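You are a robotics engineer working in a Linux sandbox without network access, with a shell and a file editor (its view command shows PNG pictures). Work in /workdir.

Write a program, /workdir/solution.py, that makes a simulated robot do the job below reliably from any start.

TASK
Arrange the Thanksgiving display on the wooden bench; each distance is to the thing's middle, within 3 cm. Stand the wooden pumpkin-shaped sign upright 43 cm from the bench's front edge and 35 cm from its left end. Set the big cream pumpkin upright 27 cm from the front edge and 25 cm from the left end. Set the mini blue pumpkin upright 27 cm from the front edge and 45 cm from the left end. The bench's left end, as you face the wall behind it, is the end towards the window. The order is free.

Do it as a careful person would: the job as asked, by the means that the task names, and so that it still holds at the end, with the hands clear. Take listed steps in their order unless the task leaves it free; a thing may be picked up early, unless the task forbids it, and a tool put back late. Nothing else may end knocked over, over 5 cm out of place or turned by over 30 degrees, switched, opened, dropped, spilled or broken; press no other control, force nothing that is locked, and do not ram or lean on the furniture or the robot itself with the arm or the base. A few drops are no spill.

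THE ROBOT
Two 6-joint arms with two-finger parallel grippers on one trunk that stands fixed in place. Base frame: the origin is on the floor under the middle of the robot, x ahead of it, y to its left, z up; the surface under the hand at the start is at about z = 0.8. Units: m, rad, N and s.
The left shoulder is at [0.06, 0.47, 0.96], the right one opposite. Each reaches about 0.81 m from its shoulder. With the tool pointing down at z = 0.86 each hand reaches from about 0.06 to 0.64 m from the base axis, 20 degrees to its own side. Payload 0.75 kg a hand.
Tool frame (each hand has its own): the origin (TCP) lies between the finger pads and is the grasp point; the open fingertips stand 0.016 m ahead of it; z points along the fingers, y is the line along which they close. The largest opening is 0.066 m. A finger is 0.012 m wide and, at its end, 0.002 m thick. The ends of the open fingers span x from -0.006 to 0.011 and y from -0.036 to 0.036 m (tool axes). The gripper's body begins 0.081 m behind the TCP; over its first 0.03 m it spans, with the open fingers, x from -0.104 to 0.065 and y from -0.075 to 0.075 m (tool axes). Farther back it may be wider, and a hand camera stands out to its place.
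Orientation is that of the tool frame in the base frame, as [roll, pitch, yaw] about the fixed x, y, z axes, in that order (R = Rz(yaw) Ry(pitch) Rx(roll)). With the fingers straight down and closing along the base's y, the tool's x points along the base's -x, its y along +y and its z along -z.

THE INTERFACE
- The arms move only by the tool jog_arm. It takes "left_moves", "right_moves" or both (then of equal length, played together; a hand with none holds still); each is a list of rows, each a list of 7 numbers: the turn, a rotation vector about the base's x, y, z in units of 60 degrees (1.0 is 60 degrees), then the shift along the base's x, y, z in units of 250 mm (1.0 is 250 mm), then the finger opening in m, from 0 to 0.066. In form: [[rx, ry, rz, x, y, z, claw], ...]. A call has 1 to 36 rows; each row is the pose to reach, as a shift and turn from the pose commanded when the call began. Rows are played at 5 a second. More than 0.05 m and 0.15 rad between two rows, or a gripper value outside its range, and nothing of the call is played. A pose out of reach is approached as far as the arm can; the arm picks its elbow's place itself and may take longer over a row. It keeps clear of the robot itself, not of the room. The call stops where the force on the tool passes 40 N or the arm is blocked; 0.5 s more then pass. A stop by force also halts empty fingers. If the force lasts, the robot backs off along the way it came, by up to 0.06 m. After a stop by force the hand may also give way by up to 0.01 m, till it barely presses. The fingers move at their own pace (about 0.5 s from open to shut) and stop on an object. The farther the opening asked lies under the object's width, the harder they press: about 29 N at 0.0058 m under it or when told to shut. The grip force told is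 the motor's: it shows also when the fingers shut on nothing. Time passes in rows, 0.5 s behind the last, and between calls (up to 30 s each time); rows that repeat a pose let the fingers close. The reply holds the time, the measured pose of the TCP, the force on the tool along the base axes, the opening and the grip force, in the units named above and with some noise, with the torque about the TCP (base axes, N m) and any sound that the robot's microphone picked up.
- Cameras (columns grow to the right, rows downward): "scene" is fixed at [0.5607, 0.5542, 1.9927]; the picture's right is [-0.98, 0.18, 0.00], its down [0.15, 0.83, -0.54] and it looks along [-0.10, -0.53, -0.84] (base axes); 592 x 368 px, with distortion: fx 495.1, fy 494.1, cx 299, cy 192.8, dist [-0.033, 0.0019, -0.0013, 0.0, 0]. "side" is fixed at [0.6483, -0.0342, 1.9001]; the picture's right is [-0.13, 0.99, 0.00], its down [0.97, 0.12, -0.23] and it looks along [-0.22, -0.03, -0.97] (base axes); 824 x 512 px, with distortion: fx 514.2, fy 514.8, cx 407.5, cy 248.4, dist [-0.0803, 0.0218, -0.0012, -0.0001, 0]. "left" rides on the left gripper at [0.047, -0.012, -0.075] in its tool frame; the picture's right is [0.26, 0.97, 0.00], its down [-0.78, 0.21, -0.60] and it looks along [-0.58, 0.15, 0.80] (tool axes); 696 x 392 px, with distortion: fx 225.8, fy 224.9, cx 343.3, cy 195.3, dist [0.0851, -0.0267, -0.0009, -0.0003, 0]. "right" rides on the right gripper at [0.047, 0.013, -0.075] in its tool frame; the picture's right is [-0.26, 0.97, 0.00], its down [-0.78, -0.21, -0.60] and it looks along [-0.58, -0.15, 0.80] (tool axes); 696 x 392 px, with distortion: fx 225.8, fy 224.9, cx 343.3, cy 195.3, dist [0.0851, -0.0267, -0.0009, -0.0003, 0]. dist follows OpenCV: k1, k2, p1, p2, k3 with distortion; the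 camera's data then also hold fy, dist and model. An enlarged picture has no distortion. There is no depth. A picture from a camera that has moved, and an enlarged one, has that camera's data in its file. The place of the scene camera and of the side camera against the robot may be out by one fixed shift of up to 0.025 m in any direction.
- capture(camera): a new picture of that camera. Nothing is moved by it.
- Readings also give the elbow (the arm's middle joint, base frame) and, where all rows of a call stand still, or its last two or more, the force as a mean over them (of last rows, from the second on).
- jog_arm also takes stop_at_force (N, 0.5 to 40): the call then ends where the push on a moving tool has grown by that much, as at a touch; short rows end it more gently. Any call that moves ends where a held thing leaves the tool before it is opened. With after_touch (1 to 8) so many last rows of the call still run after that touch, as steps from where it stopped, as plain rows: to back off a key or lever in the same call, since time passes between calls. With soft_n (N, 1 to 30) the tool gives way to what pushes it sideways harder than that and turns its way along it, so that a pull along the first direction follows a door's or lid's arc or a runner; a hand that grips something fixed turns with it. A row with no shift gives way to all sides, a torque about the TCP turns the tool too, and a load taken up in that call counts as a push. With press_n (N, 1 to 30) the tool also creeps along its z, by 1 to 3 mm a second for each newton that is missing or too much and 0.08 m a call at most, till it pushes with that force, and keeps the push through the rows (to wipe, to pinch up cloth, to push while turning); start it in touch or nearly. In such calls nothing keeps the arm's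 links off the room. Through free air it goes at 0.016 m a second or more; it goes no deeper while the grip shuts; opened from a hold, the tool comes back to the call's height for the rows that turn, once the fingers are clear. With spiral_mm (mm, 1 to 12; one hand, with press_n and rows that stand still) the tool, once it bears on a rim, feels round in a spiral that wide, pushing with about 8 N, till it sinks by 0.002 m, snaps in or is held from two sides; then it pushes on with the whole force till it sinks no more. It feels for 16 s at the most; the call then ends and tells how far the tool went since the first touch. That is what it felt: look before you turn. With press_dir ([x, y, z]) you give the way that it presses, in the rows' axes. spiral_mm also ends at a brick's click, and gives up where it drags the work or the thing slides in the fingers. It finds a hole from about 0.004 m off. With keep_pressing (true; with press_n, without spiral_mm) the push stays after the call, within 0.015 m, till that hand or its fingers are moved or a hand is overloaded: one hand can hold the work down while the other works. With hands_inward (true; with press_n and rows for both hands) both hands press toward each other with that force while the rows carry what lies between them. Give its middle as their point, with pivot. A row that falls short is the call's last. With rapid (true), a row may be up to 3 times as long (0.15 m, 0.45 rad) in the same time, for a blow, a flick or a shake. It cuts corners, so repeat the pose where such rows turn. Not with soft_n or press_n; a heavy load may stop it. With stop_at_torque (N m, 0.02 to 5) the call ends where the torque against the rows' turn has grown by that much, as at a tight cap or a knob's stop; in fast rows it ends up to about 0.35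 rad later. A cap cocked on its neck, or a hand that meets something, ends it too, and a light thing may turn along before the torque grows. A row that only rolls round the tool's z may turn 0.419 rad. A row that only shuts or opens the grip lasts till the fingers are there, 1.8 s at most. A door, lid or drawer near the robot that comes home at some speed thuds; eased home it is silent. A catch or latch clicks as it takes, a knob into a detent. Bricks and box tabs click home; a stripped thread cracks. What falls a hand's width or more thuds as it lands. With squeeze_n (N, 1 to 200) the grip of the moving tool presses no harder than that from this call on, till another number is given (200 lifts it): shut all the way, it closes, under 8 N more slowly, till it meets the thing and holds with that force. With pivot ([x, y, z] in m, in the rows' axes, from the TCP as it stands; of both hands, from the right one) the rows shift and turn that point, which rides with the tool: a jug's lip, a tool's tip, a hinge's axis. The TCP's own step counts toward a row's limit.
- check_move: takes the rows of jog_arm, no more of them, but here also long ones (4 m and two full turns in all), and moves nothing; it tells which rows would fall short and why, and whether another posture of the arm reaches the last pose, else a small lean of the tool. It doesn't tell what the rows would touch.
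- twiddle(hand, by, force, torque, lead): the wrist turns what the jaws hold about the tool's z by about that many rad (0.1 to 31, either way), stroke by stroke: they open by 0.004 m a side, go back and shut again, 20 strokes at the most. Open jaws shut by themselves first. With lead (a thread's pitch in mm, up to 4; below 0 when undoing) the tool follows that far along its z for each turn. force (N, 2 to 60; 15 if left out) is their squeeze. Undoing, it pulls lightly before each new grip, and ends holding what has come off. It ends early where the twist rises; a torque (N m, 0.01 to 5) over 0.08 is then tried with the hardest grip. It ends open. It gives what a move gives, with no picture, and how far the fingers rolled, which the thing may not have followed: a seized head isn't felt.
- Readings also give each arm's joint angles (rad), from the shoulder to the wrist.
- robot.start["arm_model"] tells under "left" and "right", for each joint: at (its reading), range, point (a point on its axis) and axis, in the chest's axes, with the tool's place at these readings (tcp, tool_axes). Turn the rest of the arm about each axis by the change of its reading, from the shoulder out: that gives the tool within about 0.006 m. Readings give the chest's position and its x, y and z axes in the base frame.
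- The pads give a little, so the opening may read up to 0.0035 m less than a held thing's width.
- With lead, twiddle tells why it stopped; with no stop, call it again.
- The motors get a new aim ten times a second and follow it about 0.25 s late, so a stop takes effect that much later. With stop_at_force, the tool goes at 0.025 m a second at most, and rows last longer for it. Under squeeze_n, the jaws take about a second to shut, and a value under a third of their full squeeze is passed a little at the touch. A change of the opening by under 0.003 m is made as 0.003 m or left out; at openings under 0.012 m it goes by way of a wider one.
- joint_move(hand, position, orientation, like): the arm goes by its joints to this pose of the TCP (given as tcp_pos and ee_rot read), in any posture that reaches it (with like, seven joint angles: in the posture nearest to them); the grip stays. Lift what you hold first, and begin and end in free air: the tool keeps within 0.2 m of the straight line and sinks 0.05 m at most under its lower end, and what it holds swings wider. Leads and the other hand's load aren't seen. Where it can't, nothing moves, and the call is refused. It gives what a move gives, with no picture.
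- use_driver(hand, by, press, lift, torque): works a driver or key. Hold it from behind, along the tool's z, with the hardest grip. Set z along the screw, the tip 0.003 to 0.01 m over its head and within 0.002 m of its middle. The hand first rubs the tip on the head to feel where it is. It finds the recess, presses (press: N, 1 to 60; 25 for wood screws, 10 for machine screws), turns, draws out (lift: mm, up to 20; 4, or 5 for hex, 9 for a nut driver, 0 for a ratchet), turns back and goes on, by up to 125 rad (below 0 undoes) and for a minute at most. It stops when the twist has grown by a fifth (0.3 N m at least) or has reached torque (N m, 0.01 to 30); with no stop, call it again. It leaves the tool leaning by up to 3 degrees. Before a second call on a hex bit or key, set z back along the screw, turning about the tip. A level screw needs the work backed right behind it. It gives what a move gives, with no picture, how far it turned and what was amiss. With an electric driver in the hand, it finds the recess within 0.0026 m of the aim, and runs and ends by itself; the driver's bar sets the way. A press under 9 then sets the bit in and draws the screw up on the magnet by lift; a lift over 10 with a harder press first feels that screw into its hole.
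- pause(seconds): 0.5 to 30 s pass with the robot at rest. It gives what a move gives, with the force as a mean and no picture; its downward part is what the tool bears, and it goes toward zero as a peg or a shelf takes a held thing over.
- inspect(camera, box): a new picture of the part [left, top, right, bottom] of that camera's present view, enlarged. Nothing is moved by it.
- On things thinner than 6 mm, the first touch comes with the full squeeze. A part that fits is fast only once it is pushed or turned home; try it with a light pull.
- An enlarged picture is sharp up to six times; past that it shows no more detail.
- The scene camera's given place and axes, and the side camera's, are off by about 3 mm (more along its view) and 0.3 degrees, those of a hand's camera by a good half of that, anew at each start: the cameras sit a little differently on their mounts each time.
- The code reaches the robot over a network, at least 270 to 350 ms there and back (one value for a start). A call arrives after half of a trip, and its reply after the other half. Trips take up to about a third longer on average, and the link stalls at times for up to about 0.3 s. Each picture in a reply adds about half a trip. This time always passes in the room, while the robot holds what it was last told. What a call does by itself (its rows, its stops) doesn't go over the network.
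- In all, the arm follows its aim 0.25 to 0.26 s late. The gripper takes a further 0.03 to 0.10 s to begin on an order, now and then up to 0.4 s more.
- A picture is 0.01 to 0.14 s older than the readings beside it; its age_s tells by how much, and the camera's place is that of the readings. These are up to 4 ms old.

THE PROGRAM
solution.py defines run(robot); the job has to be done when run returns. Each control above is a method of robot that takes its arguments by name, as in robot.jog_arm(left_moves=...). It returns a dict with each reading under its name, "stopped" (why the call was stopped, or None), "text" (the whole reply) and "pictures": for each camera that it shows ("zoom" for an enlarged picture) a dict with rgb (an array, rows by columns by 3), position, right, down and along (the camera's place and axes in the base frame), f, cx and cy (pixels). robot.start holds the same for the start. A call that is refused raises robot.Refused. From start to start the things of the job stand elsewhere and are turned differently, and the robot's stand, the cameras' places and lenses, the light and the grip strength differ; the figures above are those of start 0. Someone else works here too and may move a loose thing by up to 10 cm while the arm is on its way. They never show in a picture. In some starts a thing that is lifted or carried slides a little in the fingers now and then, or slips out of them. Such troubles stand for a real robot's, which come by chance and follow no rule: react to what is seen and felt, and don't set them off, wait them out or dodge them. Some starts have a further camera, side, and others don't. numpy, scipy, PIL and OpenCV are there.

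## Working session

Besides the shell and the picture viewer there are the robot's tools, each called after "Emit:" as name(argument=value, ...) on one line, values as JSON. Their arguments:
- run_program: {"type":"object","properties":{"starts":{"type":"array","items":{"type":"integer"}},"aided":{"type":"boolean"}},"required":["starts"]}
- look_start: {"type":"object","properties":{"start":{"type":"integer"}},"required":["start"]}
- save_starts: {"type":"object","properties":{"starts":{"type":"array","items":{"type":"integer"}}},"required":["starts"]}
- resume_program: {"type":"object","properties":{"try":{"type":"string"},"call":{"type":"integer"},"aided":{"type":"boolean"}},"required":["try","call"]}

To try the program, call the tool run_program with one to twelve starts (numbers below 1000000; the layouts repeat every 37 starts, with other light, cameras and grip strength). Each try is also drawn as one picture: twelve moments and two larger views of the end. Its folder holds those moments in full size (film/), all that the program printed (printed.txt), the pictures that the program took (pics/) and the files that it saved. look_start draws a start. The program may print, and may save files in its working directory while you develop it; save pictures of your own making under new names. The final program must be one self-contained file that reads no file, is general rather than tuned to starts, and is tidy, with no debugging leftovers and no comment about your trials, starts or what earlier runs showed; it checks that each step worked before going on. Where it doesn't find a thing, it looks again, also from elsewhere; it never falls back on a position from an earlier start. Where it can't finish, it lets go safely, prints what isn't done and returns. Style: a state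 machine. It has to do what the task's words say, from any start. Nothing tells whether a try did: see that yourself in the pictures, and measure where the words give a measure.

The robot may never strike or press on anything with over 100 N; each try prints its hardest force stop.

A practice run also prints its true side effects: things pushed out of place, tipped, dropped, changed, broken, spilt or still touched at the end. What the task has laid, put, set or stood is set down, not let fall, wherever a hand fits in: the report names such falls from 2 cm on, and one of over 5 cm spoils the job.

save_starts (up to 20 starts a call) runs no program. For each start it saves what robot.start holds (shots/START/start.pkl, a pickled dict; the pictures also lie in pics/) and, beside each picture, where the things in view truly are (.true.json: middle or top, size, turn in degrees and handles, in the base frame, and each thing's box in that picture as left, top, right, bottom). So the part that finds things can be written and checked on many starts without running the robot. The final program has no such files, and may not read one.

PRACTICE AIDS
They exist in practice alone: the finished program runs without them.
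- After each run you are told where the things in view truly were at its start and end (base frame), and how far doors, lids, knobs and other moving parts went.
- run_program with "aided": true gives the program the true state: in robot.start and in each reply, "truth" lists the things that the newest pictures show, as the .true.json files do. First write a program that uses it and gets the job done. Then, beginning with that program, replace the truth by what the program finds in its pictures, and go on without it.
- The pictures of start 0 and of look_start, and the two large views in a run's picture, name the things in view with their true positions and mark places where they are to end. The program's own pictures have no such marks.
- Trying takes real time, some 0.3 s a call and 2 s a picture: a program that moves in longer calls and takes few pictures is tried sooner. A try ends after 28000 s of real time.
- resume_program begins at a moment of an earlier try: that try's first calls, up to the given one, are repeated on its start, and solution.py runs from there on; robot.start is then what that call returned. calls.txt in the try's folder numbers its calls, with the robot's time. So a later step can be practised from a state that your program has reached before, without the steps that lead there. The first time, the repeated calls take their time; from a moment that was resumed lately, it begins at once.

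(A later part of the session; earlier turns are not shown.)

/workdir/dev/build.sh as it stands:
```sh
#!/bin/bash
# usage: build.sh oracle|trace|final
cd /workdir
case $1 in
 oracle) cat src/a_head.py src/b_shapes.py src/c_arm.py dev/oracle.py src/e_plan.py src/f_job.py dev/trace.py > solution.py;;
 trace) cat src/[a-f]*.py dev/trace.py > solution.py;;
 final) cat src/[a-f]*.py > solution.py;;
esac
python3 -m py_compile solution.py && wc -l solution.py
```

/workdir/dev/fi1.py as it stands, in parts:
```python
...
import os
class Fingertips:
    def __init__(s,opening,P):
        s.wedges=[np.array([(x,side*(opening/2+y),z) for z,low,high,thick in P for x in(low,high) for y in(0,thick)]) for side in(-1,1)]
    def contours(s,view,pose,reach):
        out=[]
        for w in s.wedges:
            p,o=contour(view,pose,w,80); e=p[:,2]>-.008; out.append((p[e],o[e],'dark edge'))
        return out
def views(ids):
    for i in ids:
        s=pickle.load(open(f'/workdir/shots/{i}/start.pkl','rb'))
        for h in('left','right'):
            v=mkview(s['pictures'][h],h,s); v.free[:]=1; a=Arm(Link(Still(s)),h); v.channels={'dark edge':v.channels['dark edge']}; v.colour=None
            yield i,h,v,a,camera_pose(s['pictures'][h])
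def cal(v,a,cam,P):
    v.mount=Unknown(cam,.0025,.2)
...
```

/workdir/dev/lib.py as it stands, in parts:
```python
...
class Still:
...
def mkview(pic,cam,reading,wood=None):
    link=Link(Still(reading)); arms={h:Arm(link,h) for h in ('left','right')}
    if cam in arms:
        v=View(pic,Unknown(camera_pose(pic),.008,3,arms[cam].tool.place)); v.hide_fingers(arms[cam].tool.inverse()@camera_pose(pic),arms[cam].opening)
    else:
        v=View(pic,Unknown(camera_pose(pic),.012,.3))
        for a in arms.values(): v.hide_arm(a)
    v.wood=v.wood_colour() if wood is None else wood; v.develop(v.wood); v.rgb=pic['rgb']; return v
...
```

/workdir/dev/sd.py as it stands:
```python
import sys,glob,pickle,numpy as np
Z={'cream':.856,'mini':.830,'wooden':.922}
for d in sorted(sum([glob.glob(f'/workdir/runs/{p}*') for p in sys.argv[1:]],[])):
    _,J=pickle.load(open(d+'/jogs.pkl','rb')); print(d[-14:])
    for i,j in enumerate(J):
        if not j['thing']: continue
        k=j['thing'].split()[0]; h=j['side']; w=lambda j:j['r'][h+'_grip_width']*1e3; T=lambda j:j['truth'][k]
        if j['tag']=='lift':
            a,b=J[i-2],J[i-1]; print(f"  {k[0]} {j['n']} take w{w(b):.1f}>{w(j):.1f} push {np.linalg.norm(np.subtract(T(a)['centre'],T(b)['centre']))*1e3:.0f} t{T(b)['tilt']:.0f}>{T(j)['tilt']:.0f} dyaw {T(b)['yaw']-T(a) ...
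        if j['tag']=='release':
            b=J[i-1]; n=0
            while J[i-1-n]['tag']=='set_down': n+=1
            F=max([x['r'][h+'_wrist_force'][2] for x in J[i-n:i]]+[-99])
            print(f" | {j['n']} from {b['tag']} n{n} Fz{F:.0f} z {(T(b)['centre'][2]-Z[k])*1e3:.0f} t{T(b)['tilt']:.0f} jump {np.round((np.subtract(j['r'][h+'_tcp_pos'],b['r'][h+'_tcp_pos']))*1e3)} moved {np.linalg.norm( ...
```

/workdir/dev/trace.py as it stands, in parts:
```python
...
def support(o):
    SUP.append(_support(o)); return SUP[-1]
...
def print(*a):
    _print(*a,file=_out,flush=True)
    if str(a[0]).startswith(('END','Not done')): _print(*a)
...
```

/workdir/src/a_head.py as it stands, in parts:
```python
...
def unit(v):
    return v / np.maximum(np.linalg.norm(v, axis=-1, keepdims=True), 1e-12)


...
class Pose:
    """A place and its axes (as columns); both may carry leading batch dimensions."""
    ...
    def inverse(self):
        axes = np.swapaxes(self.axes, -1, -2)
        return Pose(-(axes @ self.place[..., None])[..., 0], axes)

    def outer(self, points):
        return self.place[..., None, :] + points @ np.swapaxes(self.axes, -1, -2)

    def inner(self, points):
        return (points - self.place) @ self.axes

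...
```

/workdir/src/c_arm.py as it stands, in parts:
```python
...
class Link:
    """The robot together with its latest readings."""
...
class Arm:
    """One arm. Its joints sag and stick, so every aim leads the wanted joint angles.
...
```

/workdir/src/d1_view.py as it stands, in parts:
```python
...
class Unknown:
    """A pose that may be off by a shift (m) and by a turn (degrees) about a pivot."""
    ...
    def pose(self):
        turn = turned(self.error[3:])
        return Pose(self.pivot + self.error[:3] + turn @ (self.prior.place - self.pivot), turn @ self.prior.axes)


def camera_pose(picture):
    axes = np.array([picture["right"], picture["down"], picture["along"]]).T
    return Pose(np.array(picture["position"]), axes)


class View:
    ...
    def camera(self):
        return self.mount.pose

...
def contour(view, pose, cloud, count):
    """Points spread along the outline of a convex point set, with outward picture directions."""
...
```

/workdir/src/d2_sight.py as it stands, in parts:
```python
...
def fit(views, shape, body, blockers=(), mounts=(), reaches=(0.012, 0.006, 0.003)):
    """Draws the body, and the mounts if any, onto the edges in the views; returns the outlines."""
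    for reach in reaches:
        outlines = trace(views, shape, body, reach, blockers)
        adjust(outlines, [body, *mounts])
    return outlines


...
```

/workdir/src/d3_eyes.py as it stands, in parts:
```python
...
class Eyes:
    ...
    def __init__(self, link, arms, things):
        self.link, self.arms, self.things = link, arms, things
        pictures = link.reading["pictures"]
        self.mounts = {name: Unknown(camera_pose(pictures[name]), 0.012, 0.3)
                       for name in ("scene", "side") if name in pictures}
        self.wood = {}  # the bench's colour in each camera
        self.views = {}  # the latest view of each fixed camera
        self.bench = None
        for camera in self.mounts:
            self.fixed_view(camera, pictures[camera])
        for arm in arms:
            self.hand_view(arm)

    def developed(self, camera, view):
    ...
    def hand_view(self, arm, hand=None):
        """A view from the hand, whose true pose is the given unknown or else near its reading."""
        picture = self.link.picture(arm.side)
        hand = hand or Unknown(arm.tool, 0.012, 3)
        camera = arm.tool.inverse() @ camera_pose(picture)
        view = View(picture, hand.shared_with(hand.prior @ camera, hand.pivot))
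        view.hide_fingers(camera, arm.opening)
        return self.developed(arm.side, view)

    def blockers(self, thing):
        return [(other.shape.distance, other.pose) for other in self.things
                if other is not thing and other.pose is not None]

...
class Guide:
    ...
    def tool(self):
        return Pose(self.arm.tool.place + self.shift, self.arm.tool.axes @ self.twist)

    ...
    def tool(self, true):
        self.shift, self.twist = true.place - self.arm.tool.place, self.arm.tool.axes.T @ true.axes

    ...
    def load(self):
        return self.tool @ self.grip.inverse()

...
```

View /workdir/pics/g3.png

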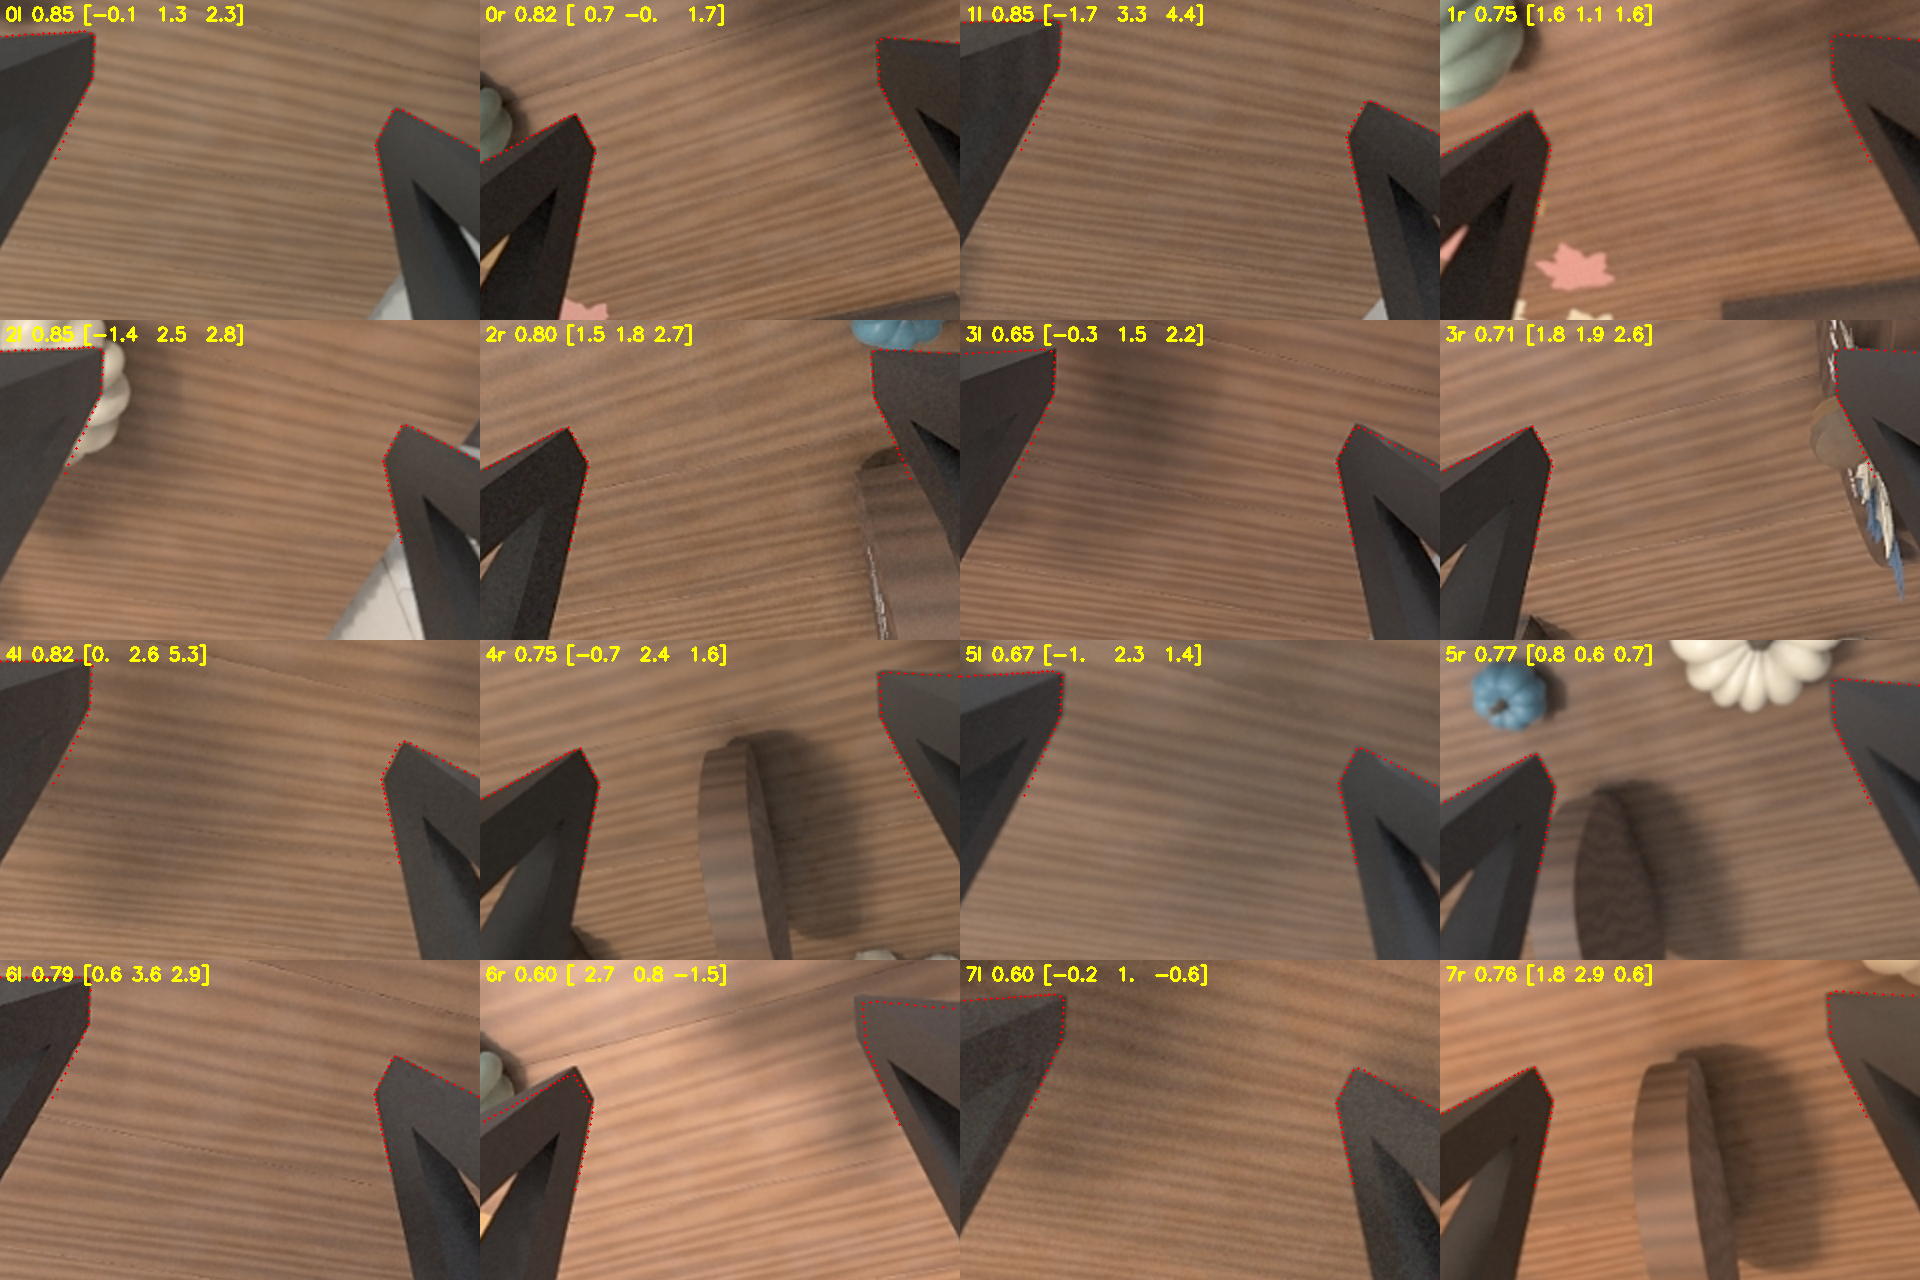

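```bash
cd /workdir; cat > dev/fi2.py <<'E'
from fi1 import *
from scipy.optimize import least_squares
ids=sorted(int(d) for d in os.listdir('/workdir/shots'))
V=list(views(ids)); print(len(V))
th=np.array([16,-5,5,0,2,-12,12,18.])
def wedges(w,t):
    z0,x0,x1,g,t0,lo,hi,t1=t/1e3
    return [np.array([(x,side*(w/2+y),z) for z,low,high,ys in[(z0,x0,x1,(g,g+t0)),(-.02,lo,hi,(g,t1))] for x in(low,high) for y in ys]) for side in(-1,1)]
class F(Fingertips):
    def __init__(s,w,t): s.wedges=wedges(w,t)
for it in range(3):
    D=[];E=[];S=[]
    for i,h,v,a,cam in V:
        v.mount=Unknown(cam,.0025,.2); o=fit([v],F(a.opening,th),Unknown(a.tool,0,0),mounts=[v.mount],reaches=(.005,.003,.002,.001,.001))
        e=(cam.inverse()@v.camera).place*1e3; E.append(e); S.append(support(o))
        pts=[]
        for ol in o:
            loc=v.camera.inner(ol.body.pose.outer(ol.points)); loc=loc-(loc*ol.planes).sum(-1,keepdims=True)*ol.planes
            pts.append((loc[:,:2]/loc[:,2:])[ol.weights>.5])
        D.append((a.tool.inverse()@cam,a.opening,pts,e))
    E=np.array(E); print(th.round(2),'mean L',E[0::2].mean(0),'R',E[1::2].mean(0),'sd',E.std(0),'sup',np.percentile(S,[0,5,50]).round(2))
    def res1(t,d,e):
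        cam,w,pts,_=d; out=[]
        for W,p in zip(wedges(w,t),pts):
            l=cam.inner(W)-e/1e3; f=l[:,:2]/l[:,2:]; hh=f[cv2.convexHull((f*1000).astype(np.float32),returnPoints=False)[:,0]]
            n=unit((np.roll(hh,-1,0)-hh)[:,::-1]*[1,-1]); out.append(((p[:,None]-hh)*n).sum(-1).max(1)*225/.7*.35)
        return np.r_[np.concatenate(out),e/1.5]
    es=[d[3].copy() for d in D]
    for k in range(4):
        A=np.eye(8)*1e-2; b=np.zeros(8); K=[]
        for d,e in zip(D,es):
            r=res1(th,d,e); w=1/(1+(r/.5)**2); w[-3:]=1
            Jt=np.array([(res1(th+.05*u,d,e)-r)/.05 for u in np.eye(8)]).T; Je=np.array([(res1(th,d,e+.05*u)-r)/.05 for u in np.eye(3)]).T
            Hee=np.linalg.inv(Je.T@(w[:,None]*Je)); Hte=Jt.T@(w[:,None]*Je)
            A+=Jt.T@(w[:,None]*Jt)-Hte@Hee@Hte.T; b+=-Jt.T@(w*r)+Hte@Hee@(Je.T@(w*r)); K.append((Hee,Hte,Je.T@(w*r)))
        A[4,4]+=100
        s=np.linalg.solve(A,b); th=th+s
        for e,(Hee,Hte,g) in zip(es,K): e+=Hee@(-g-Hte.T@s)
print(th.round(2))
E
cd dev; timeout 300 python3 fi2.py
```

```text
120
[ 16.  -5.   5.   0.   2. -12.  12.  18.] mean L [-0.5  2.3  2.2] R [0.8 2.6 2.2] sd [1.2 1.1 1.5] sup [0.5 0.6 0.8]
[14.8 -0.7  8.7 -0.3  2.  -7.4 16.3 15. ] mean L [ 0.5 -0.1  0. ] R [-0.3  0.3  0.1] sd [1.1 1.  1.5] sup [0.5 0.6 0.8]
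[14.9 -0.7  8.8 -0.3  2.  -7.4 16.5 14.9] mean L [ 0.5 -0.2  0. ] R [-0.3  0.3  0.1] sd [1.1 1.  1.5] sup [0.5 0.6 0.8]
[14.9 -0.7  8.7 -0.3  1.9 -7.4 16.4 14.9]
```

```bash
cd /workdir/dev; sed -i 's/A\[4,4\]+=100/A[4,4]+=1e6; A[3,3]+=1e6/' fi2.py; timeout 300 python3 fi2.py
```

```text
120
[ 16.  -5.   5.   0.   2. -12.  12.  18.] mean L [-0.5  2.3  2.2] R [0.8 2.6 2.2] sd [1.2 1.1 1.5] sup [0.5 0.6 0.8]
[15.6 -1.1  8.4 -0.   2.  -7.9 16.2 15.6] mean L [ 0.4 -0.1  0. ] R [-0.2  0.3  0.1] sd [1.1 1.1 1.5] sup [0.5 0.6 0.8]
[15.6 -1.1  8.4 -0.   2.  -7.9 16.3 15.5] mean L [ 0.4 -0.2  0. ] R [-0.2  0.3  0.1] sd [1.1 1.1 1.5] sup [0.5 0.6 0.8]
[15.6 -1.1  8.4 -0.   2.  -7.9 16.3 15.4]
```

```bash
cd /workdir; python3 - <<'E'
import re
p='src/d2_sight.py'; s=open(p).read()
s+='''

class Fingertips:
    """The wedges at the fingers' ends, in the tool's axes."""
    sections = [(0.0156, -0.0011, 0.0084, 0.002), (-0.02, -0.008, 0.0163, 0.0155)]  # z, least and most x, thickness

    def __init__(self, opening):
        self.wedges = [np.array([(x, side * (opening / 2 + y), z) for z, low, high, thick in self.sections
                                 for x in (low, high) for y in (0, thick)]) for side in (-1, 1)]

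    def contours(self, view, pose, reach):
        found = [contour(view, pose, wedge, 80) for wedge in self.wedges]
        return [(points[points[:, 2] > -0.008], outward[points[:, 2] > -0.008], "dark edge")
                for points, outward in found]
'''
open(p,'w').write(s)
p='src/d3_eyes.py'; s=open(p).read()
s=s.replace('''        self.wood = {}  # the bench's colour in each camera
''','''        self.seats = {arm.side: Pose(np.zeros(3), np.eye(3)) for arm in arms}  # each hand camera's own error
        self.wood = {}  # the bench's colour in each camera
''')
s=s.replace('''        for arm in arms:
            self.hand_view(arm)
''','''        for arm in arms:
            self.calibrate(arm)
''')
s=s.replace('''        camera = arm.tool.inverse() @ camera_pose(picture)
''','''        camera = arm.tool.inverse() @ camera_pose(picture) @ self.seats[arm.side]
''')
s=s.replace('''    def blockers(self, thing):
''','''    def calibrate(self, arm):
        """Finds how a hand's camera sits on its mount, from where it sees the fingertips."""
        view = self.hand_view(arm)
        view.free[:] = 1
        view.mount = Unknown(view.camera, 0.002, 0.2)
        outlines = fit([view], Fingertips(arm.opening), Unknown(arm.tool, 0, 0), mounts=[view.mount],
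                       reaches=(0.005, 0.005, 0.003, 0.002, 0.001))
        if support(outlines) > 0.4:
            self.seats[arm.side] = view.mount.prior.inverse() @ view.camera

    def blockers(self, thing):
''')
open(p,'w').write(s)
E
cat > dev/fi3.py <<'E'
from lib import *
for d in sorted(glob.glob('/workdir/runs/051*')+glob.glob('/workdir/runs/050*')):
    L=pickle.load(open(d+'/log.pkl','rb')); o=''
    for h in('left','right'):
        R=[]
        for l in L:
            if l['cam']==h and l['last'][h+'_grip_width']>.05 and len(R)<9:
                v=mkview(l['pic'],h,l['last']); v.free[:]=1; a=Arm(Link(Still(l['last'])),h); v.mount=Unknown(camera_pose(l['pic']),.002,.2)
                ol=fit([v],Fingertips(a.opening),Unknown(a.tool,0,0),mounts=[v.mount],reaches=(.005,.005,.003,.002,.001))
                R.append(np.r_[(v.mount.prior.inverse()@v.camera).place*1e3,support(ol)])
        R=np.array(R); o+=f' | {h[0]} first {R[0,:3]} {R[0,3]:.2f} median {np.median(R[1:,:3],0)} sd {R[:,:3].std(0)}' if len(R)>1 else ''
    print(d[-5:],o,flush=True)
E
cd dev; timeout 300 python3 fi3.py
```

```text
art18  | l first [-1.   0.5 -0.7] 0.78 median [-1.2  0.2 -0.5] sd [0.4 0.3 0.6] | r first [ 0.3  0.4 -0. ] 0.85 median [0.1 0.9 0.8] sd [0.2 0.3 0.3]
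t3114  | l first [-0.3 -0.3  1.4] 0.80 median [-0.1 -0.5  1.5] sd [0.2 0.4 0.2] | r first [-1.6 -0.1  0.3] 0.71 median [-1.9  0.4  0.6] sd [0.2 0.2 0.1]
t3120  | l first [ 0.3 -0.4 -0.6] 0.67 median [ 0.2 -0.2 -0.7] sd [0.2 0.2 0.2] | r first [ 0.2  0.8 -0.8] 0.81 median [-0.1  0.1  0.2] sd [0.2 0.3 0.4]
t3126  | l first [0.9 0.7 1.3] 0.85 median [0.2 0.7 1.5] sd [0.3 0.1 0.4] | r first [1.6 0.4 2.4] 0.65 median [ 1.1 -0.3  2.7] sd [0.3 0.3 0.1]
t3128  | l first [-0.5 -1.2  0.4] 0.81 median [-0.3 -1.6  0.5] sd [0.1 0.3 0.2] | r first [-1.3  0.5 -0.8] 0.77 median [-1.   0.6  0.2] sd [0.2 0.1 0.4]
t3129  | l first [2.5 1.5 1.2] 0.64 median [2.7 1.3 1.1] sd [0.2 0.4 0.1] | r first [-1.5 -2.3  0.4] 0.63 median [-1.4 -2.3  0.9] sd [0.1 0.1 0.2]
t3133  | l first [ 1.3 -1.5  3.1] 0.71 median [ 0.9 -1.7  2.8] sd [0.4 0.3 0.9] | r first [-0.3 -1.7 -1. ] 0.78 median [-0.9 -1.9 -0.4] sd [0.2 0.3 0.3]
art35  | l first [-1.7 -1.4  1.2] 0.83 median [-1.9 -1.7  1.1] sd [0.3 0.2 0.1] | r first [ 1.7  0.2 -1.3] 0.84 median [nan nan nan] sd [nan nan nan]
t8012  | l first [-1.5 -2.2 -0.7] 0.77 median [-1.8 -2.5 -0.3] sd [0.3 0.3 0.3] | r first [1.1 0.2 0.3] 0.73 median [ 0.9 -0.2  1.1] sd [0.4 0.3 0.3]
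t8027  | l first [-0.1  0.5  0.2] 0.86 median [nan nan nan] sd [nan nan nan] | r first [-0.9  0.1 -0.7] 0.84 median [-1.5  0.2 -0.2] sd [0.3 0.1 0.2]
t3120  | l first [ 0.3 -0.4 -0.6] 0.67 median [ 0.2 -0.2 -0.8] sd [0.2 0.2 0.2] | r first [ 0.2  0.8 -0.8] 0.81 median [-0.  -0.   0.1] sd [0.2 0.4 0.4]
t3126  | l first [0.9 0.7 1.3] 0.85 median [0.3 0.7 1.5] sd [0.2 0.1 0.4] | r first [1.6 0.4 2.4] 0.65 median [ 1.  -0.3  2.7] sd [0.3 0.3 0.1]
t3133  | l first [ 1.3 -1.5  3.1] 0.71 median [ 0.9 -1.8  2.6] sd [0.3 0.4 0.9] | r first [-0.3 -1.7 -1. ] 0.78 median [-0.8 -2.1 -0.3] sd [0.3 0.2 0.3]
t8012  | l first [-1.4 -2.3 -0.7] 0.77 median [-1.8 -2.4 -0.3] sd [0.3 0.3 0.5] | r first [1.1 0.2 0.3] 0.73 median [ 1.  -0.4  0.8] sd [0.1 0.3 0.2]
t8021  | l first [ 0.6 -1.7 -0.6] 0.81 median [ 0.5 -2.  -0.3] sd [0.3 0.3 0.2] | r first [-1.2  1.   0.2] 0.80 median [-0.8  1.1  0.8] sd [0.3 0.2 0.2]
t8027  | l first [-0.1  0.5  0.2] 0.86 median [-0.4  0.3  0.2] sd [0.2 0.2 0.1] | r first [-0.9  0.1 -0.7] 0.84 median [-1.6  0.2 -0.1] sd [0.3 0.2 0.3]
numpy/_core/fromnumeric.py:3860: RuntimeWarning: Mean of empty slice.
  return _methods._mean(a, axis=axis, dtype=dtype,
numpy/_core/_methods.py:136: RuntimeWarning: invalid value encountered in divide
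  ret = um.true_divide(
/workdir/src/d1_view.py:120: RuntimeWarning: overflow encountered in multiply
  "dark edge": -1.5 * plain,
/workdir/src/d1_view.py:121: RuntimeWarning: overflow encountered in multiply
  "any edge": 2 * plain,
```

```bash
cd /workdir; dev/build.sh trace
```

```text
1656 solution.py
```

Emit:
run_program(starts=[8012,3129,3133,3120], aided=true)

```text
start 8012: the program ran to its end; ended at 563 s after 381 calls; force stops 0; side effects: none; picture: runs/052_start8012/film.png
truly, at the start (base frame, m): wooden pumpkin sign middle [0.576, -0.188, 0.922], turned 0.0 degrees; decorating bench middle [0.666, -0.64, 0.4], turned 0.0 degrees; cream pumpkin middle [0.298, -0.004, 0.856], turned 93.0 degrees; mini pumpkin middle [0.293, -0.19, 0.83], turned 65.0 degrees; tall foam gourd middle [0.35, -1.0, 0.869], turned 0.0 degrees; left bench drawer middle [0.407, -0.027, 0.669], slid to 0.0 (shut 0.0, open 0.36); tall foam gourd middle [0.35, -1.151, 0.869], turned 0.0 degrees
truly, at the end (base frame, m): wooden pumpkin sign middle [0.625, 0.017, 0.922], turned 11.0 degrees; decorating bench middle [0.666, -0.64, 0.4], turned 0.0 degrees; cream pumpkin middle [0.467, 0.122, 0.856], turned 94.0 degrees; mini pumpkin middle [0.293, -0.19, 0.83], turned 65.0 degrees
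truly, parts that move: left bench drawer slides from 0 (shut) to 360 (open) mm: 0 at the start, 0 to 0 on the way, 0 at the end
END cream [-3  2] t0 wooden [-5 -3] t1 mini [-177 -110] t0 tries [2, 3, 0]

start 3129: the program ran to its end; ended at 555 s after 357 calls; force stops 0; side effects: none; picture: runs/052_start3129/film.png
truly, at the start (base frame, m): wooden pumpkin sign middle [0.542, -0.26, 0.922], turned 0.0 degrees; decorating bench middle [0.666, -0.64, 0.4], turned 0.0 degrees; cream pumpkin middle [0.328, -0.087, 0.856], turned 59.0 degrees; mini pumpkin middle [0.34, -0.272, 0.83], turned 105.0 degrees; left bench drawer middle [0.407, -0.027, 0.669], slid to 0.0 (shut 0.0, open 0.36)
truly, at the end (base frame, m): wooden pumpkin sign middle [0.625, 0.02, 0.922], turned 14.0 degrees; decorating bench middle [0.666, -0.64, 0.4], turned 0.0 degrees; cream pumpkin middle [0.466, 0.124, 0.856], turned 65.0 degrees; mini pumpkin middle [0.34, -0.272, 0.83], turned 105.0 degrees
truly, parts that move: left bench drawer slides from 0 (shut) to 360 (open) mm: 0 at the start, 0 to 0 on the way, 0 at the end
END cream [-4  4] t0 wooden [-5  0] t1 mini [-130 -192] t0 tries [3, 2, 0]

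start 3133: the program ran to its end; ended at 336 s after 222 calls; force stops 1, the hardest at 40 N; side effects: none; picture: runs/052_start3133/film.png
truly, at the start (base frame, m): wooden pumpkin sign middle [0.637, -0.145, 0.922], turned 0.0 degrees; decorating bench middle [0.666, -0.69, 0.4], turned 0.0 degrees; cream pumpkin middle [0.309, 0.052, 0.856], turned 39.0 degrees; mini pumpkin middle [0.333, -0.106, 0.83], turned -10.0 degrees; left bench drawer middle [0.407, -0.077, 0.669], slid to 0.0 (shut 0.0, open 0.36)
truly, at the end (base frame, m): wooden pumpkin sign middle [0.641, -0.02, 0.922], turned 12.0 degrees; decorating bench middle [0.666, -0.69, 0.4], turned 0.0 degrees; cream pumpkin middle [0.473, 0.068, 0.856], turned 22.0 degrees; mini pumpkin middle [0.333, -0.106, 0.83], turned -10.0 degrees
truly, parts that move: left bench drawer slides from 0 (shut) to 360 (open) mm: 0 at the start, 0 to 0 on the way, 0 at the end
END cream [ 3 -2] t0 wooden [11 10] t1 mini [-137   24] t0 tries [2, 1, 0]

start 3120: the program ran to its end; ended at 544 s after 335 calls; force stops 0; side effects: none; picture: runs/052_start3120/film.png
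truly, at the start (base frame, m): wooden pumpkin sign middle [0.644, -0.207, 0.922], turned 0.0 degrees; decorating bench middle [0.666, -0.64, 0.4], turned 0.0 degrees; cream pumpkin middle [0.309, -0.005, 0.856], turned -51.0 degrees; mini pumpkin middle [0.315, -0.17, 0.83], turned -82.0 degrees; tall foam gourd middle [0.35, -1.0, 0.869], turned 0.0 degrees; tall foam gourd middle [0.35, -1.151, 0.869], turned 0.0 degrees; fabric maple leaf middle [0.515, -1.063, 0.8], its own corners [[0.556, -1.049, 0.8], [0.478, -1.039, 0.8], [0.469, -1.083, 0.8], [0.554, -1.094, 0.8]], 100% lying open
truly, at the end (base frame, m): wooden pumpkin sign middle [0.627, 0.019, 0.922], turned 11.0 degrees; decorating bench middle [0.666, -0.64, 0.4], turned 0.0 degrees; cream pumpkin middle [0.466, 0.127, 0.856], turned 18.0 degrees; mini pumpkin middle [0.315, -0.17, 0.83], turned -82.0 degrees
truly, parts that move: lantern door turns from 0 (shut) to 120 (open) degrees: 0 at the start, 0 to 0 on the way, 0 at the end
END cream [-4  7] t0 wooden [-3 -1] t1 mini [-155  -90] t0 tries [2, 3, 0]
```

```bash
cd /workdir; dev/build.sh final; python3 dev/sd.py 052
```

```text
1549 solution.py
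/052_start3120
  c 39 take w7.8>7.3 push 6 t2>4 dyaw 19 | 65 from set_down n4 Fz8 z 1 t2 jump [-1. -1. -1.] moved 2 t0
  c 88 take w7.8>7.6 push 2 t1>8 dyaw 8 | 117 from set_down n6 Fz9 z 4 t7 jump [ 1. -2.  0.] moved 6 t0
  w 141 take w21.9>21.9 push 0 t1>1 dyaw 0 | 203 from get_clear n0 Fz-99 z 0 t1 jump [1. 1. 3.] moved 0 t1
  w 228 take w21.9>21.6 push 2 t1>4 dyaw -2 | 265 from set_down n6 Fz8 z 0 t0 jump [4. 5. 2.] moved 2 t1
  w 290 take w21.9>21.6 push 2 t1>1 dyaw -2 | 329 from set_down n8 Fz7 z 0 t1 jump [ 1.  1. -0.] moved 1 t1
/052_start3129
  c 41 take w8.3>6.9 push 2 t1>8 dyaw 7 | 74 from set_down n11 Fz20 z 5 t8 jump [-3.  2. -3.] moved 6 t0
  c 99 take w10.8>10.8 push 2 t0>0 dyaw -6 | 128 from set_down n9 Fz16 z 8 t20 jump [-2.  2. -3.] moved 22 t0
  c 153 take w11.3>11.3 push 0 t0>0 dyaw 1 | 178 from set_down n6 Fz8 z 1 t1 jump [1. 0. 0.] moved 1 t0
  w 202 take w21.6>21.6 push 0 t1>1 dyaw 0 | 268 from set_down n7 Fz5 z 3 t2 jump [-0. -1. -0.] moved 8 t1
  w 292 take w22.1>21.9 push 0 t1>1 dyaw -1 | 351 from set_down n8 Fz6 z 0 t3 jump [2. 2. 1.] moved 4 t1
/052_start3133
  c 37 take w11.5>11.5 push 1 t0>0 dyaw 0 | 95 from set_down n18 Fz32 z 3 t9 jump [1. 1. 0.] moved 9 t0
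  c 118 take w6.3>5.6 push 4 t1>3 dyaw -6 | 136 from set_down n7 Fz8 z 0 t1 jump [-2. -1. -0.] moved 0 t0
  w 159 take w22.2>21.8 push 2 t1>4 dyaw 1 | 217 from set_down n11 Fz7 z 4 t3 jump [-0.  0.  1.] moved 6 t1
/052_start8012
  c 37 take w11.2>7.0 push 3 t0>5 dyaw 2 | 50 from set_down n6 Fz8 z 3 t6 jump [-2. -1. -1.] moved 6 t0
  c 73 take w12.5>12.2 push 0 t1>2 dyaw 0 | 111 from set_down n9 Fz18 z 0 t1 jump [ 1.  3. -1.] moved 1 t0
  w 133 take w21.8>21.8 push 0 t1>1 dyaw 0 | 206 from set_down n6 Fz8 z 3 t3 jump [ 3. -2. -0.] moved 9 t1
  w 230 take w21.1>21.1 push 4 t1>1 dyaw -2 | 274 from set_down n6 Fz5 z 2 t1 jump [6. 4. 3.] moved 4 t1
  w 299 take w21.8>21.8 push 2 t0>1 dyaw -1 | 375 from set_down n9 Fz7 z 0 t2 jump [ 2.  3. -1.] moved 1 t1
```

```bash
cd /workdir; awk '/PLAN wooden/{exit} /PLAN cream/{f=1} f' runs/052_start3129/log.txt | cut -c1-190 | grep -v "approach\|park\|rise\|withdraw" | head -110
```

```text
PLAN cream pumpkin left final=True pitch 54 az -30>-20 rel 180 D 0.528 to [0.465 0.12 ] yaw 160
     ahead True 0.64 E [ 8  5 -3] [ 1.1  1.8 -0.2] est-true [-4 -2  0] yaw 1 z 0/0 tilt 0/0 off [  1.8 -10.1  84.8]
     curl False 5
31 73s align L [ 0.279 -0.072  0.947] w43.9 F13 Fz2   
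     ahead True 0.68 E [10  4 -1] [ 1.8  2.5 -0.7] est-true [-4 -2  0] yaw 1 z 0/0 tilt 0/0 off [ 2.5 -1.2 51.2]
33 76s align L [ 0.288 -0.081  0.924] w43.9 F3 Fz-2   
     ahead True 0.67 E [11  4  0] [ 2.4  2.9 -1. ] est-true [-4 -2  0] yaw 2 z 0/0 tilt 0/0 off [-0.1  1.7 26.2]
35 80s align L [ 0.305 -0.088  0.905] w43.9 F10 Fz2   
     ahead True 0.63 E [12  3  1] [ 3.   3.5 -1.5] est-true [-4 -2  0] yaw 3 z 0/0 tilt 0/0 off [ 3.9  0.  -0.6]
37 82s take L [ 0.301 -0.086  0.9  ] w43.9 F9 Fz0   
38 84s take L [ 0.302 -0.088  0.905] w43.9 F14 Fz1   
39 87s take L [ 0.301 -0.086  0.902] w43.9 F2 Fz-2   
40 89s take L [ 0.301 -0.086  0.902] w8.3 F3 Fz0    [cream [ 0.33  -0.087  0.857] y66 t1]
41 92s lift L [ 0.301 -0.086  0.914] w6.9 F11 Fz-2    [cream [ 0.332 -0.083  0.87 ] y63 t8]
     load 0.52 0.48 E [10  4  1] [ 3.   3.6 -1.5] est-true [-2  0  0] yaw -1 z 14/14 tilt 0/8 grip [ 18   9 101] slid 10 INSECURE
     find 0.67 E [9 4 0] [ 2.9  3.8 -1.5] est-true [-2  0  1] yaw -1 z 15/14 tilt 1/8 lean [0.5 0.2] grip [ 18   9 100]
48 97s set_down L [ 0.302 -0.086  0.914] w6.9 F1 Fz0   
49 98s set_down L [ 0.302 -0.086  0.912] w6.9 F4 Fz3    [cream [ 0.333 -0.082  0.867] y63 t9]
50 100s set_down L [ 0.301 -0.085  0.906] w6.9 F7 Fz2    [cream [ 0.332 -0.081  0.861] y63 t9]
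51 101s set_down L [ 0.302 -0.085  0.906] w6.9 F9 Fz7   
52 103s set_down L [ 0.302 -0.085  0.906] w6.9 F12 Fz9   
     load 0.53 0.48 E [ 8  4 -1] [ 3.   3.8 -1.4] est-true [-3  1  1] yaw -1 z 6/5 tilt 1/9 grip [ 18   8 100] slid 0 
56 106s set_down L [ 0.303 -0.086  0.906] w6.9 F16 Fz11   
59    pic side  [cream [ 0.334 -0.083  0.861] y62 t9]
     load 0.54 0.47 E [ 8  5 -1] [ 3.   3.9 -1.4] est-true [-3  1  1] yaw -1 z 6/5 tilt 1/9 grip [ 18   8 100] slid 1 
60 110s set_down L [ 0.303 -0.086  0.906] w6.9 F18 Fz12   
     load 0.54 0.47 E [ 8  4 -1] [ 3.   3.9 -1.4] est-true [-3  0  0] yaw -1 z 5/5 tilt 1/9 grip [ 18   8 100] slid 1 
64 113s set_down L [ 0.304 -0.087  0.906] w6.9 F23 Fz15   
     load 0.54 0.48 E [ 8  4 -1] [ 3.   4.  -1.4] est-true [-2  0  0] yaw -1 z 5/5 tilt 1/9 grip [ 18   8 100] slid 1 
68 116s set_down L [ 0.305 -0.087  0.905] w6.9 F23 Fz20   
     load 0.54 0.49 E [ 8  5 -1] [ 3.   4.  -1.4] est-true [-3  1  0] yaw -1 z 5/5 tilt 1/9 grip [ 17   8 100] slid 2 
72 119s set_down L [ 0.305 -0.088  0.905] w6.9 F29 Fz20   
73 120s set_down L [ 0.306 -0.086  0.9  ] w3.9 F2 Fz-1    [cream [ 0.337 -0.086  0.861] y57 t8]
74 124s release L [ 0.303 -0.084  0.897] w43.9 F2 Fz-0    [cream [ 0.334 -0.081  0.856] y73 t0]
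     look False c  [-5 -2  0] yaw -11 | w  [-5  0  0] yaw 0 | m  [-4 -2  0] yaw -135
     study cream pumpkin 0.78 est-true [-5 -2  0] yaw 2 z 0/0 tilt 0/0
PLAN cream pumpkin left final=True pitch 54 az -25>-20 rel 170 D 0.533 to [0.465 0.12 ] yaw 170
     ahead True 0.64 E [ 7  4 -2] [1.4 1.7 0.6] est-true [-5 -2  0] yaw 2 z 0/0 tilt 0/0 off [ 1.1 -7.2 87.3]
     curl False -5
92 168s align L [ 0.285 -0.069  0.946] w43.9 F3 Fz-2   
     ahead True 0.71 E [ 9  4 -1] [1.4 2.4 0.4] est-true [-5 -2  0] yaw 1 z 0/0 tilt 0/0 off [ 1.9 -2.9 49.9]
94 172s align L [ 0.297 -0.078  0.925] w43.9 F7 Fz1   
     ahead True 0.75 E [ 9  5 -1] [1.4 2.5 0.3] est-true [-5 -2  0] yaw 1 z 0/0 tilt 0/0 off [ 1.1  0.4 25. ]
96 175s align L [ 0.309 -0.084  0.903] w43.9 F3 Fz-1   
     ahead True 0.73 E [9 5 0] [1.6 2.6 0.8] est-true [-5 -2  0] yaw 1 z 0/0 tilt 0/0 off [-1.2  0.5  0.6]
98 179s take L [ 0.309 -0.084  0.903] w10.8 F12 Fz2    [cream [ 0.334 -0.083  0.856] y67 t0]
99 181s lift L [ 0.308 -0.082  0.914] w10.8 F9 Fz-4    [cream [ 0.333 -0.082  0.867] y67 t0]
     load 0.53 0.44 E [8 4 1] [1.5 2.7 0.8] est-true [-4 -2  1] yaw 7 z 12/11 tilt 1/0 grip [ 13  -2 103] slid 2 
103 187s carry L [ 0.337 -0.041  0.916] w4.4 F12 Fz-2    [cream [ 0.367 -0.03   0.871] y60 t17]
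     find 0.79 E [8 6 0] [1.4 2.9 0.8] est-true [-3  3  1] yaw 16 z 16/15 tilt 0/17 lean [ 0.2 -0.4] grip [17 13 99]
107 190s set_down L [ 0.336 -0.04   0.914] w4.4 F7 Fz1    [cream [ 0.367 -0.029  0.869] y61 t18]
108 192s set_down L [ 0.336 -0.039  0.91 ] w4.4 F12 Fz-2    [cream [ 0.366 -0.027  0.866] y60 t18]
109 193s set_down L [ 0.336 -0.04   0.909] w4.4 F6 Fz4    [cream [ 0.366 -0.028  0.864] y60 t18]
110 195s set_down L [ 0.336 -0.041  0.909] w4.1 F14 Fz5   
     load 0.51 0.44 E [ 7  6 -1] [1.5 2.9 0.9] est-true [-3  4  1] yaw 16 z 9/8 tilt 1/19 grip [17 13 98] slid 1 
114 198s set_down L [ 0.336 -0.042  0.909] w4.1 F18 Fz8    [cream [ 0.366 -0.03   0.864] y60 t19]
     load 0.50 0.44 E [ 7  6 -2] [1.5 3.  0.9] est-true [-4  5  1] yaw 16 z 9/8 tilt 1/19 grip [17 14 98] slid 1 
118 201s set_down L [ 0.337 -0.042  0.908] w4.1 F18 Fz12   
     load 0.49 0.45 E [ 6  6 -1] [1.6 3.  0.9] est-true [-4  5  1] yaw 16 z 9/8 tilt 1/19 grip [17 14 98] slid 1 
122 204s set_down L [ 0.337 -0.044  0.909] w4.1 F17 Fz16   
     load 0.49 0.45 E [ 7  6 -2] [1.6 3.  0.9] est-true [-3  5  1] yaw 16 z 9/8 tilt 1/20 grip [16 15 98] slid 2 
126 207s set_down L [ 0.339 -0.044  0.908] w4.1 F21 Fz16    [cream [ 0.368 -0.031  0.864] y59 t20]
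127 209s set_down L [ 0.339 -0.044  0.908] w3.9 F6 Fz-1   
128 212s release L [ 0.337 -0.041  0.905] w43.9 F2 Fz-2    [cream [ 0.371 -0.02   0.86 ] y61 t10]
     look False c  [-4 -2  0] yaw 9 | w  [-4  0  0] yaw 1 | m  [-4 -1  0] yaw -135
     study cream pumpkin 0.77 est-true [-4 -2  0] yaw -2 z 0/0 tilt 0/0
PLAN cream pumpkin left final=True pitch 72 az -25>-25 rel 180 D 0.526 to [0.465 0.12 ] yaw 155
     ahead True 0.58 E [-4  3 -3] [0.7 0.5 0. ] est-true [-5 -2  0] yaw -2 z 0/0 tilt 0/0 off [-5.8 -1.4 89.9]
     curl False -0
145 255s align L [ 0.341 -0.002  0.956] w43.7 F14 Fz-5   
     ahead True 0.63 E [ 0  4 -2] [ 0.3  1.6 -0.5] est-true [-5 -2  0] yaw -1 z 0/0 tilt 0/0 off [ 3.1 -4.1 50.8]
147 258s align L [ 0.343 -0.009  0.928] w43.7 F7 Fz1   
     ahead True 0.64 E [ 2  4 -1] [ 0.5  2.3 -1. ] est-true [-5 -2  0] yaw -0 z 0/0 tilt 0/0 off [ 1.6 -0.2 22.9]
149 261s align L [ 0.349 -0.01   0.908] w43.7 F2 Fz-1   
     ahead True 0.63 E [3 3 0] [ 1.2  2.7 -1.5] est-true [-5 -2  0] yaw 1 z 0/0 tilt 0/0 off [ 1.4 -1.   2.5]
151 264s take L [ 0.348 -0.011  0.903] w43.7 F7 Fz-2   
152 267s take L [ 0.348 -0.011  0.904] w11.3 F4 Fz1   
153 269s lift L [ 0.347 -0.012  0.915] w11.3 F13 Fz-1    [cream [ 0.363 -0.009  0.867] y68 t0]
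     load 0.52 0.42 E [3 4 0] [ 1.1  2.7 -1.5] est-true [-3 -1  0] yaw -0 z 11/11 tilt 0/0 grip [ 10   0 103] slid 1 
157 274s carry L [0.381 0.035 0.918] w11.3 F10 Fz-7    [cream [0.397 0.036 0.869] y65 t0]
     load 0.50 0.44 E [ 3  3 -1] [ 1.2  2.7 -1.5] est-true [-4 -2  0] yaw -0 z 14/14 tilt 0/0 grip [ 10   0 103] slid 1 
161 279s carry L [0.418 0.077 0.919] w11.3 F7 Fz-6    [cream [0.433 0.077 0.869] y65 t1]
     load 0.49 0.47 E [ 2  3 -2] [ 1.2  2.7 -1.5] est-true [-3 -2 -1] yaw -0 z 13/14 tilt 0/1 grip [ 10   0 103] slid 1 
165 285s carry L [0.452 0.122 0.919] w11.3 F4 Fz-4    [cream [0.467 0.123 0.87 ] y65 t0]
     load 0.50 0.49 E [ 2  3 -3] [ 1.2  2.8 -1.5] est-true [-3 -2 -1] yaw 0 z 13/14 tilt 0/0 grip [ 10   0 103] slid 1 
169 288s set_down L [0.451 0.123 0.918] w11.3 F17 Fz-4    [cream [0.466 0.123 0.868] y65 t0]
170 289s set_down L [0.452 0.123 0.914] w11.3 F6 Fz0    [cream [0.467 0.123 0.864] y65 t0]
171 291s set_down L [0.452 0.123 0.907] w11.3 F5 Fz2    [cream [0.466 0.124 0.858] y66 t1]
172 292s set_down L [0.452 0.123 0.906] w11.3 F18 Fz1   
173 294s set_down L [0.452 0.122 0.906] w11.3 F16 Fz8   
     load 0.50 0.50 E [ 2  3 -3] [ 1.1  2.8 -1.5] est-true [-4 -1 -2] yaw 0 z -1/1 tilt 2/1 grip [ 10   0 103] slid 1 
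177 297s set_down L [0.452 0.122 0.906] w11.3 F7 Fz1   
178 300s release L [0.453 0.122 0.906] w44.2 F6 Fz1    [cream [0.466 0.124 0.856] y65 t0]
     look False c  [-5 -1  0] yaw 0 | w  [-5  0  0] yaw 0 | m  [-4 -1  0] yaw -135
     study wooden sign 0.44 est-true [-5  0  0] yaw 0 z -0/0 tilt 0/1
```

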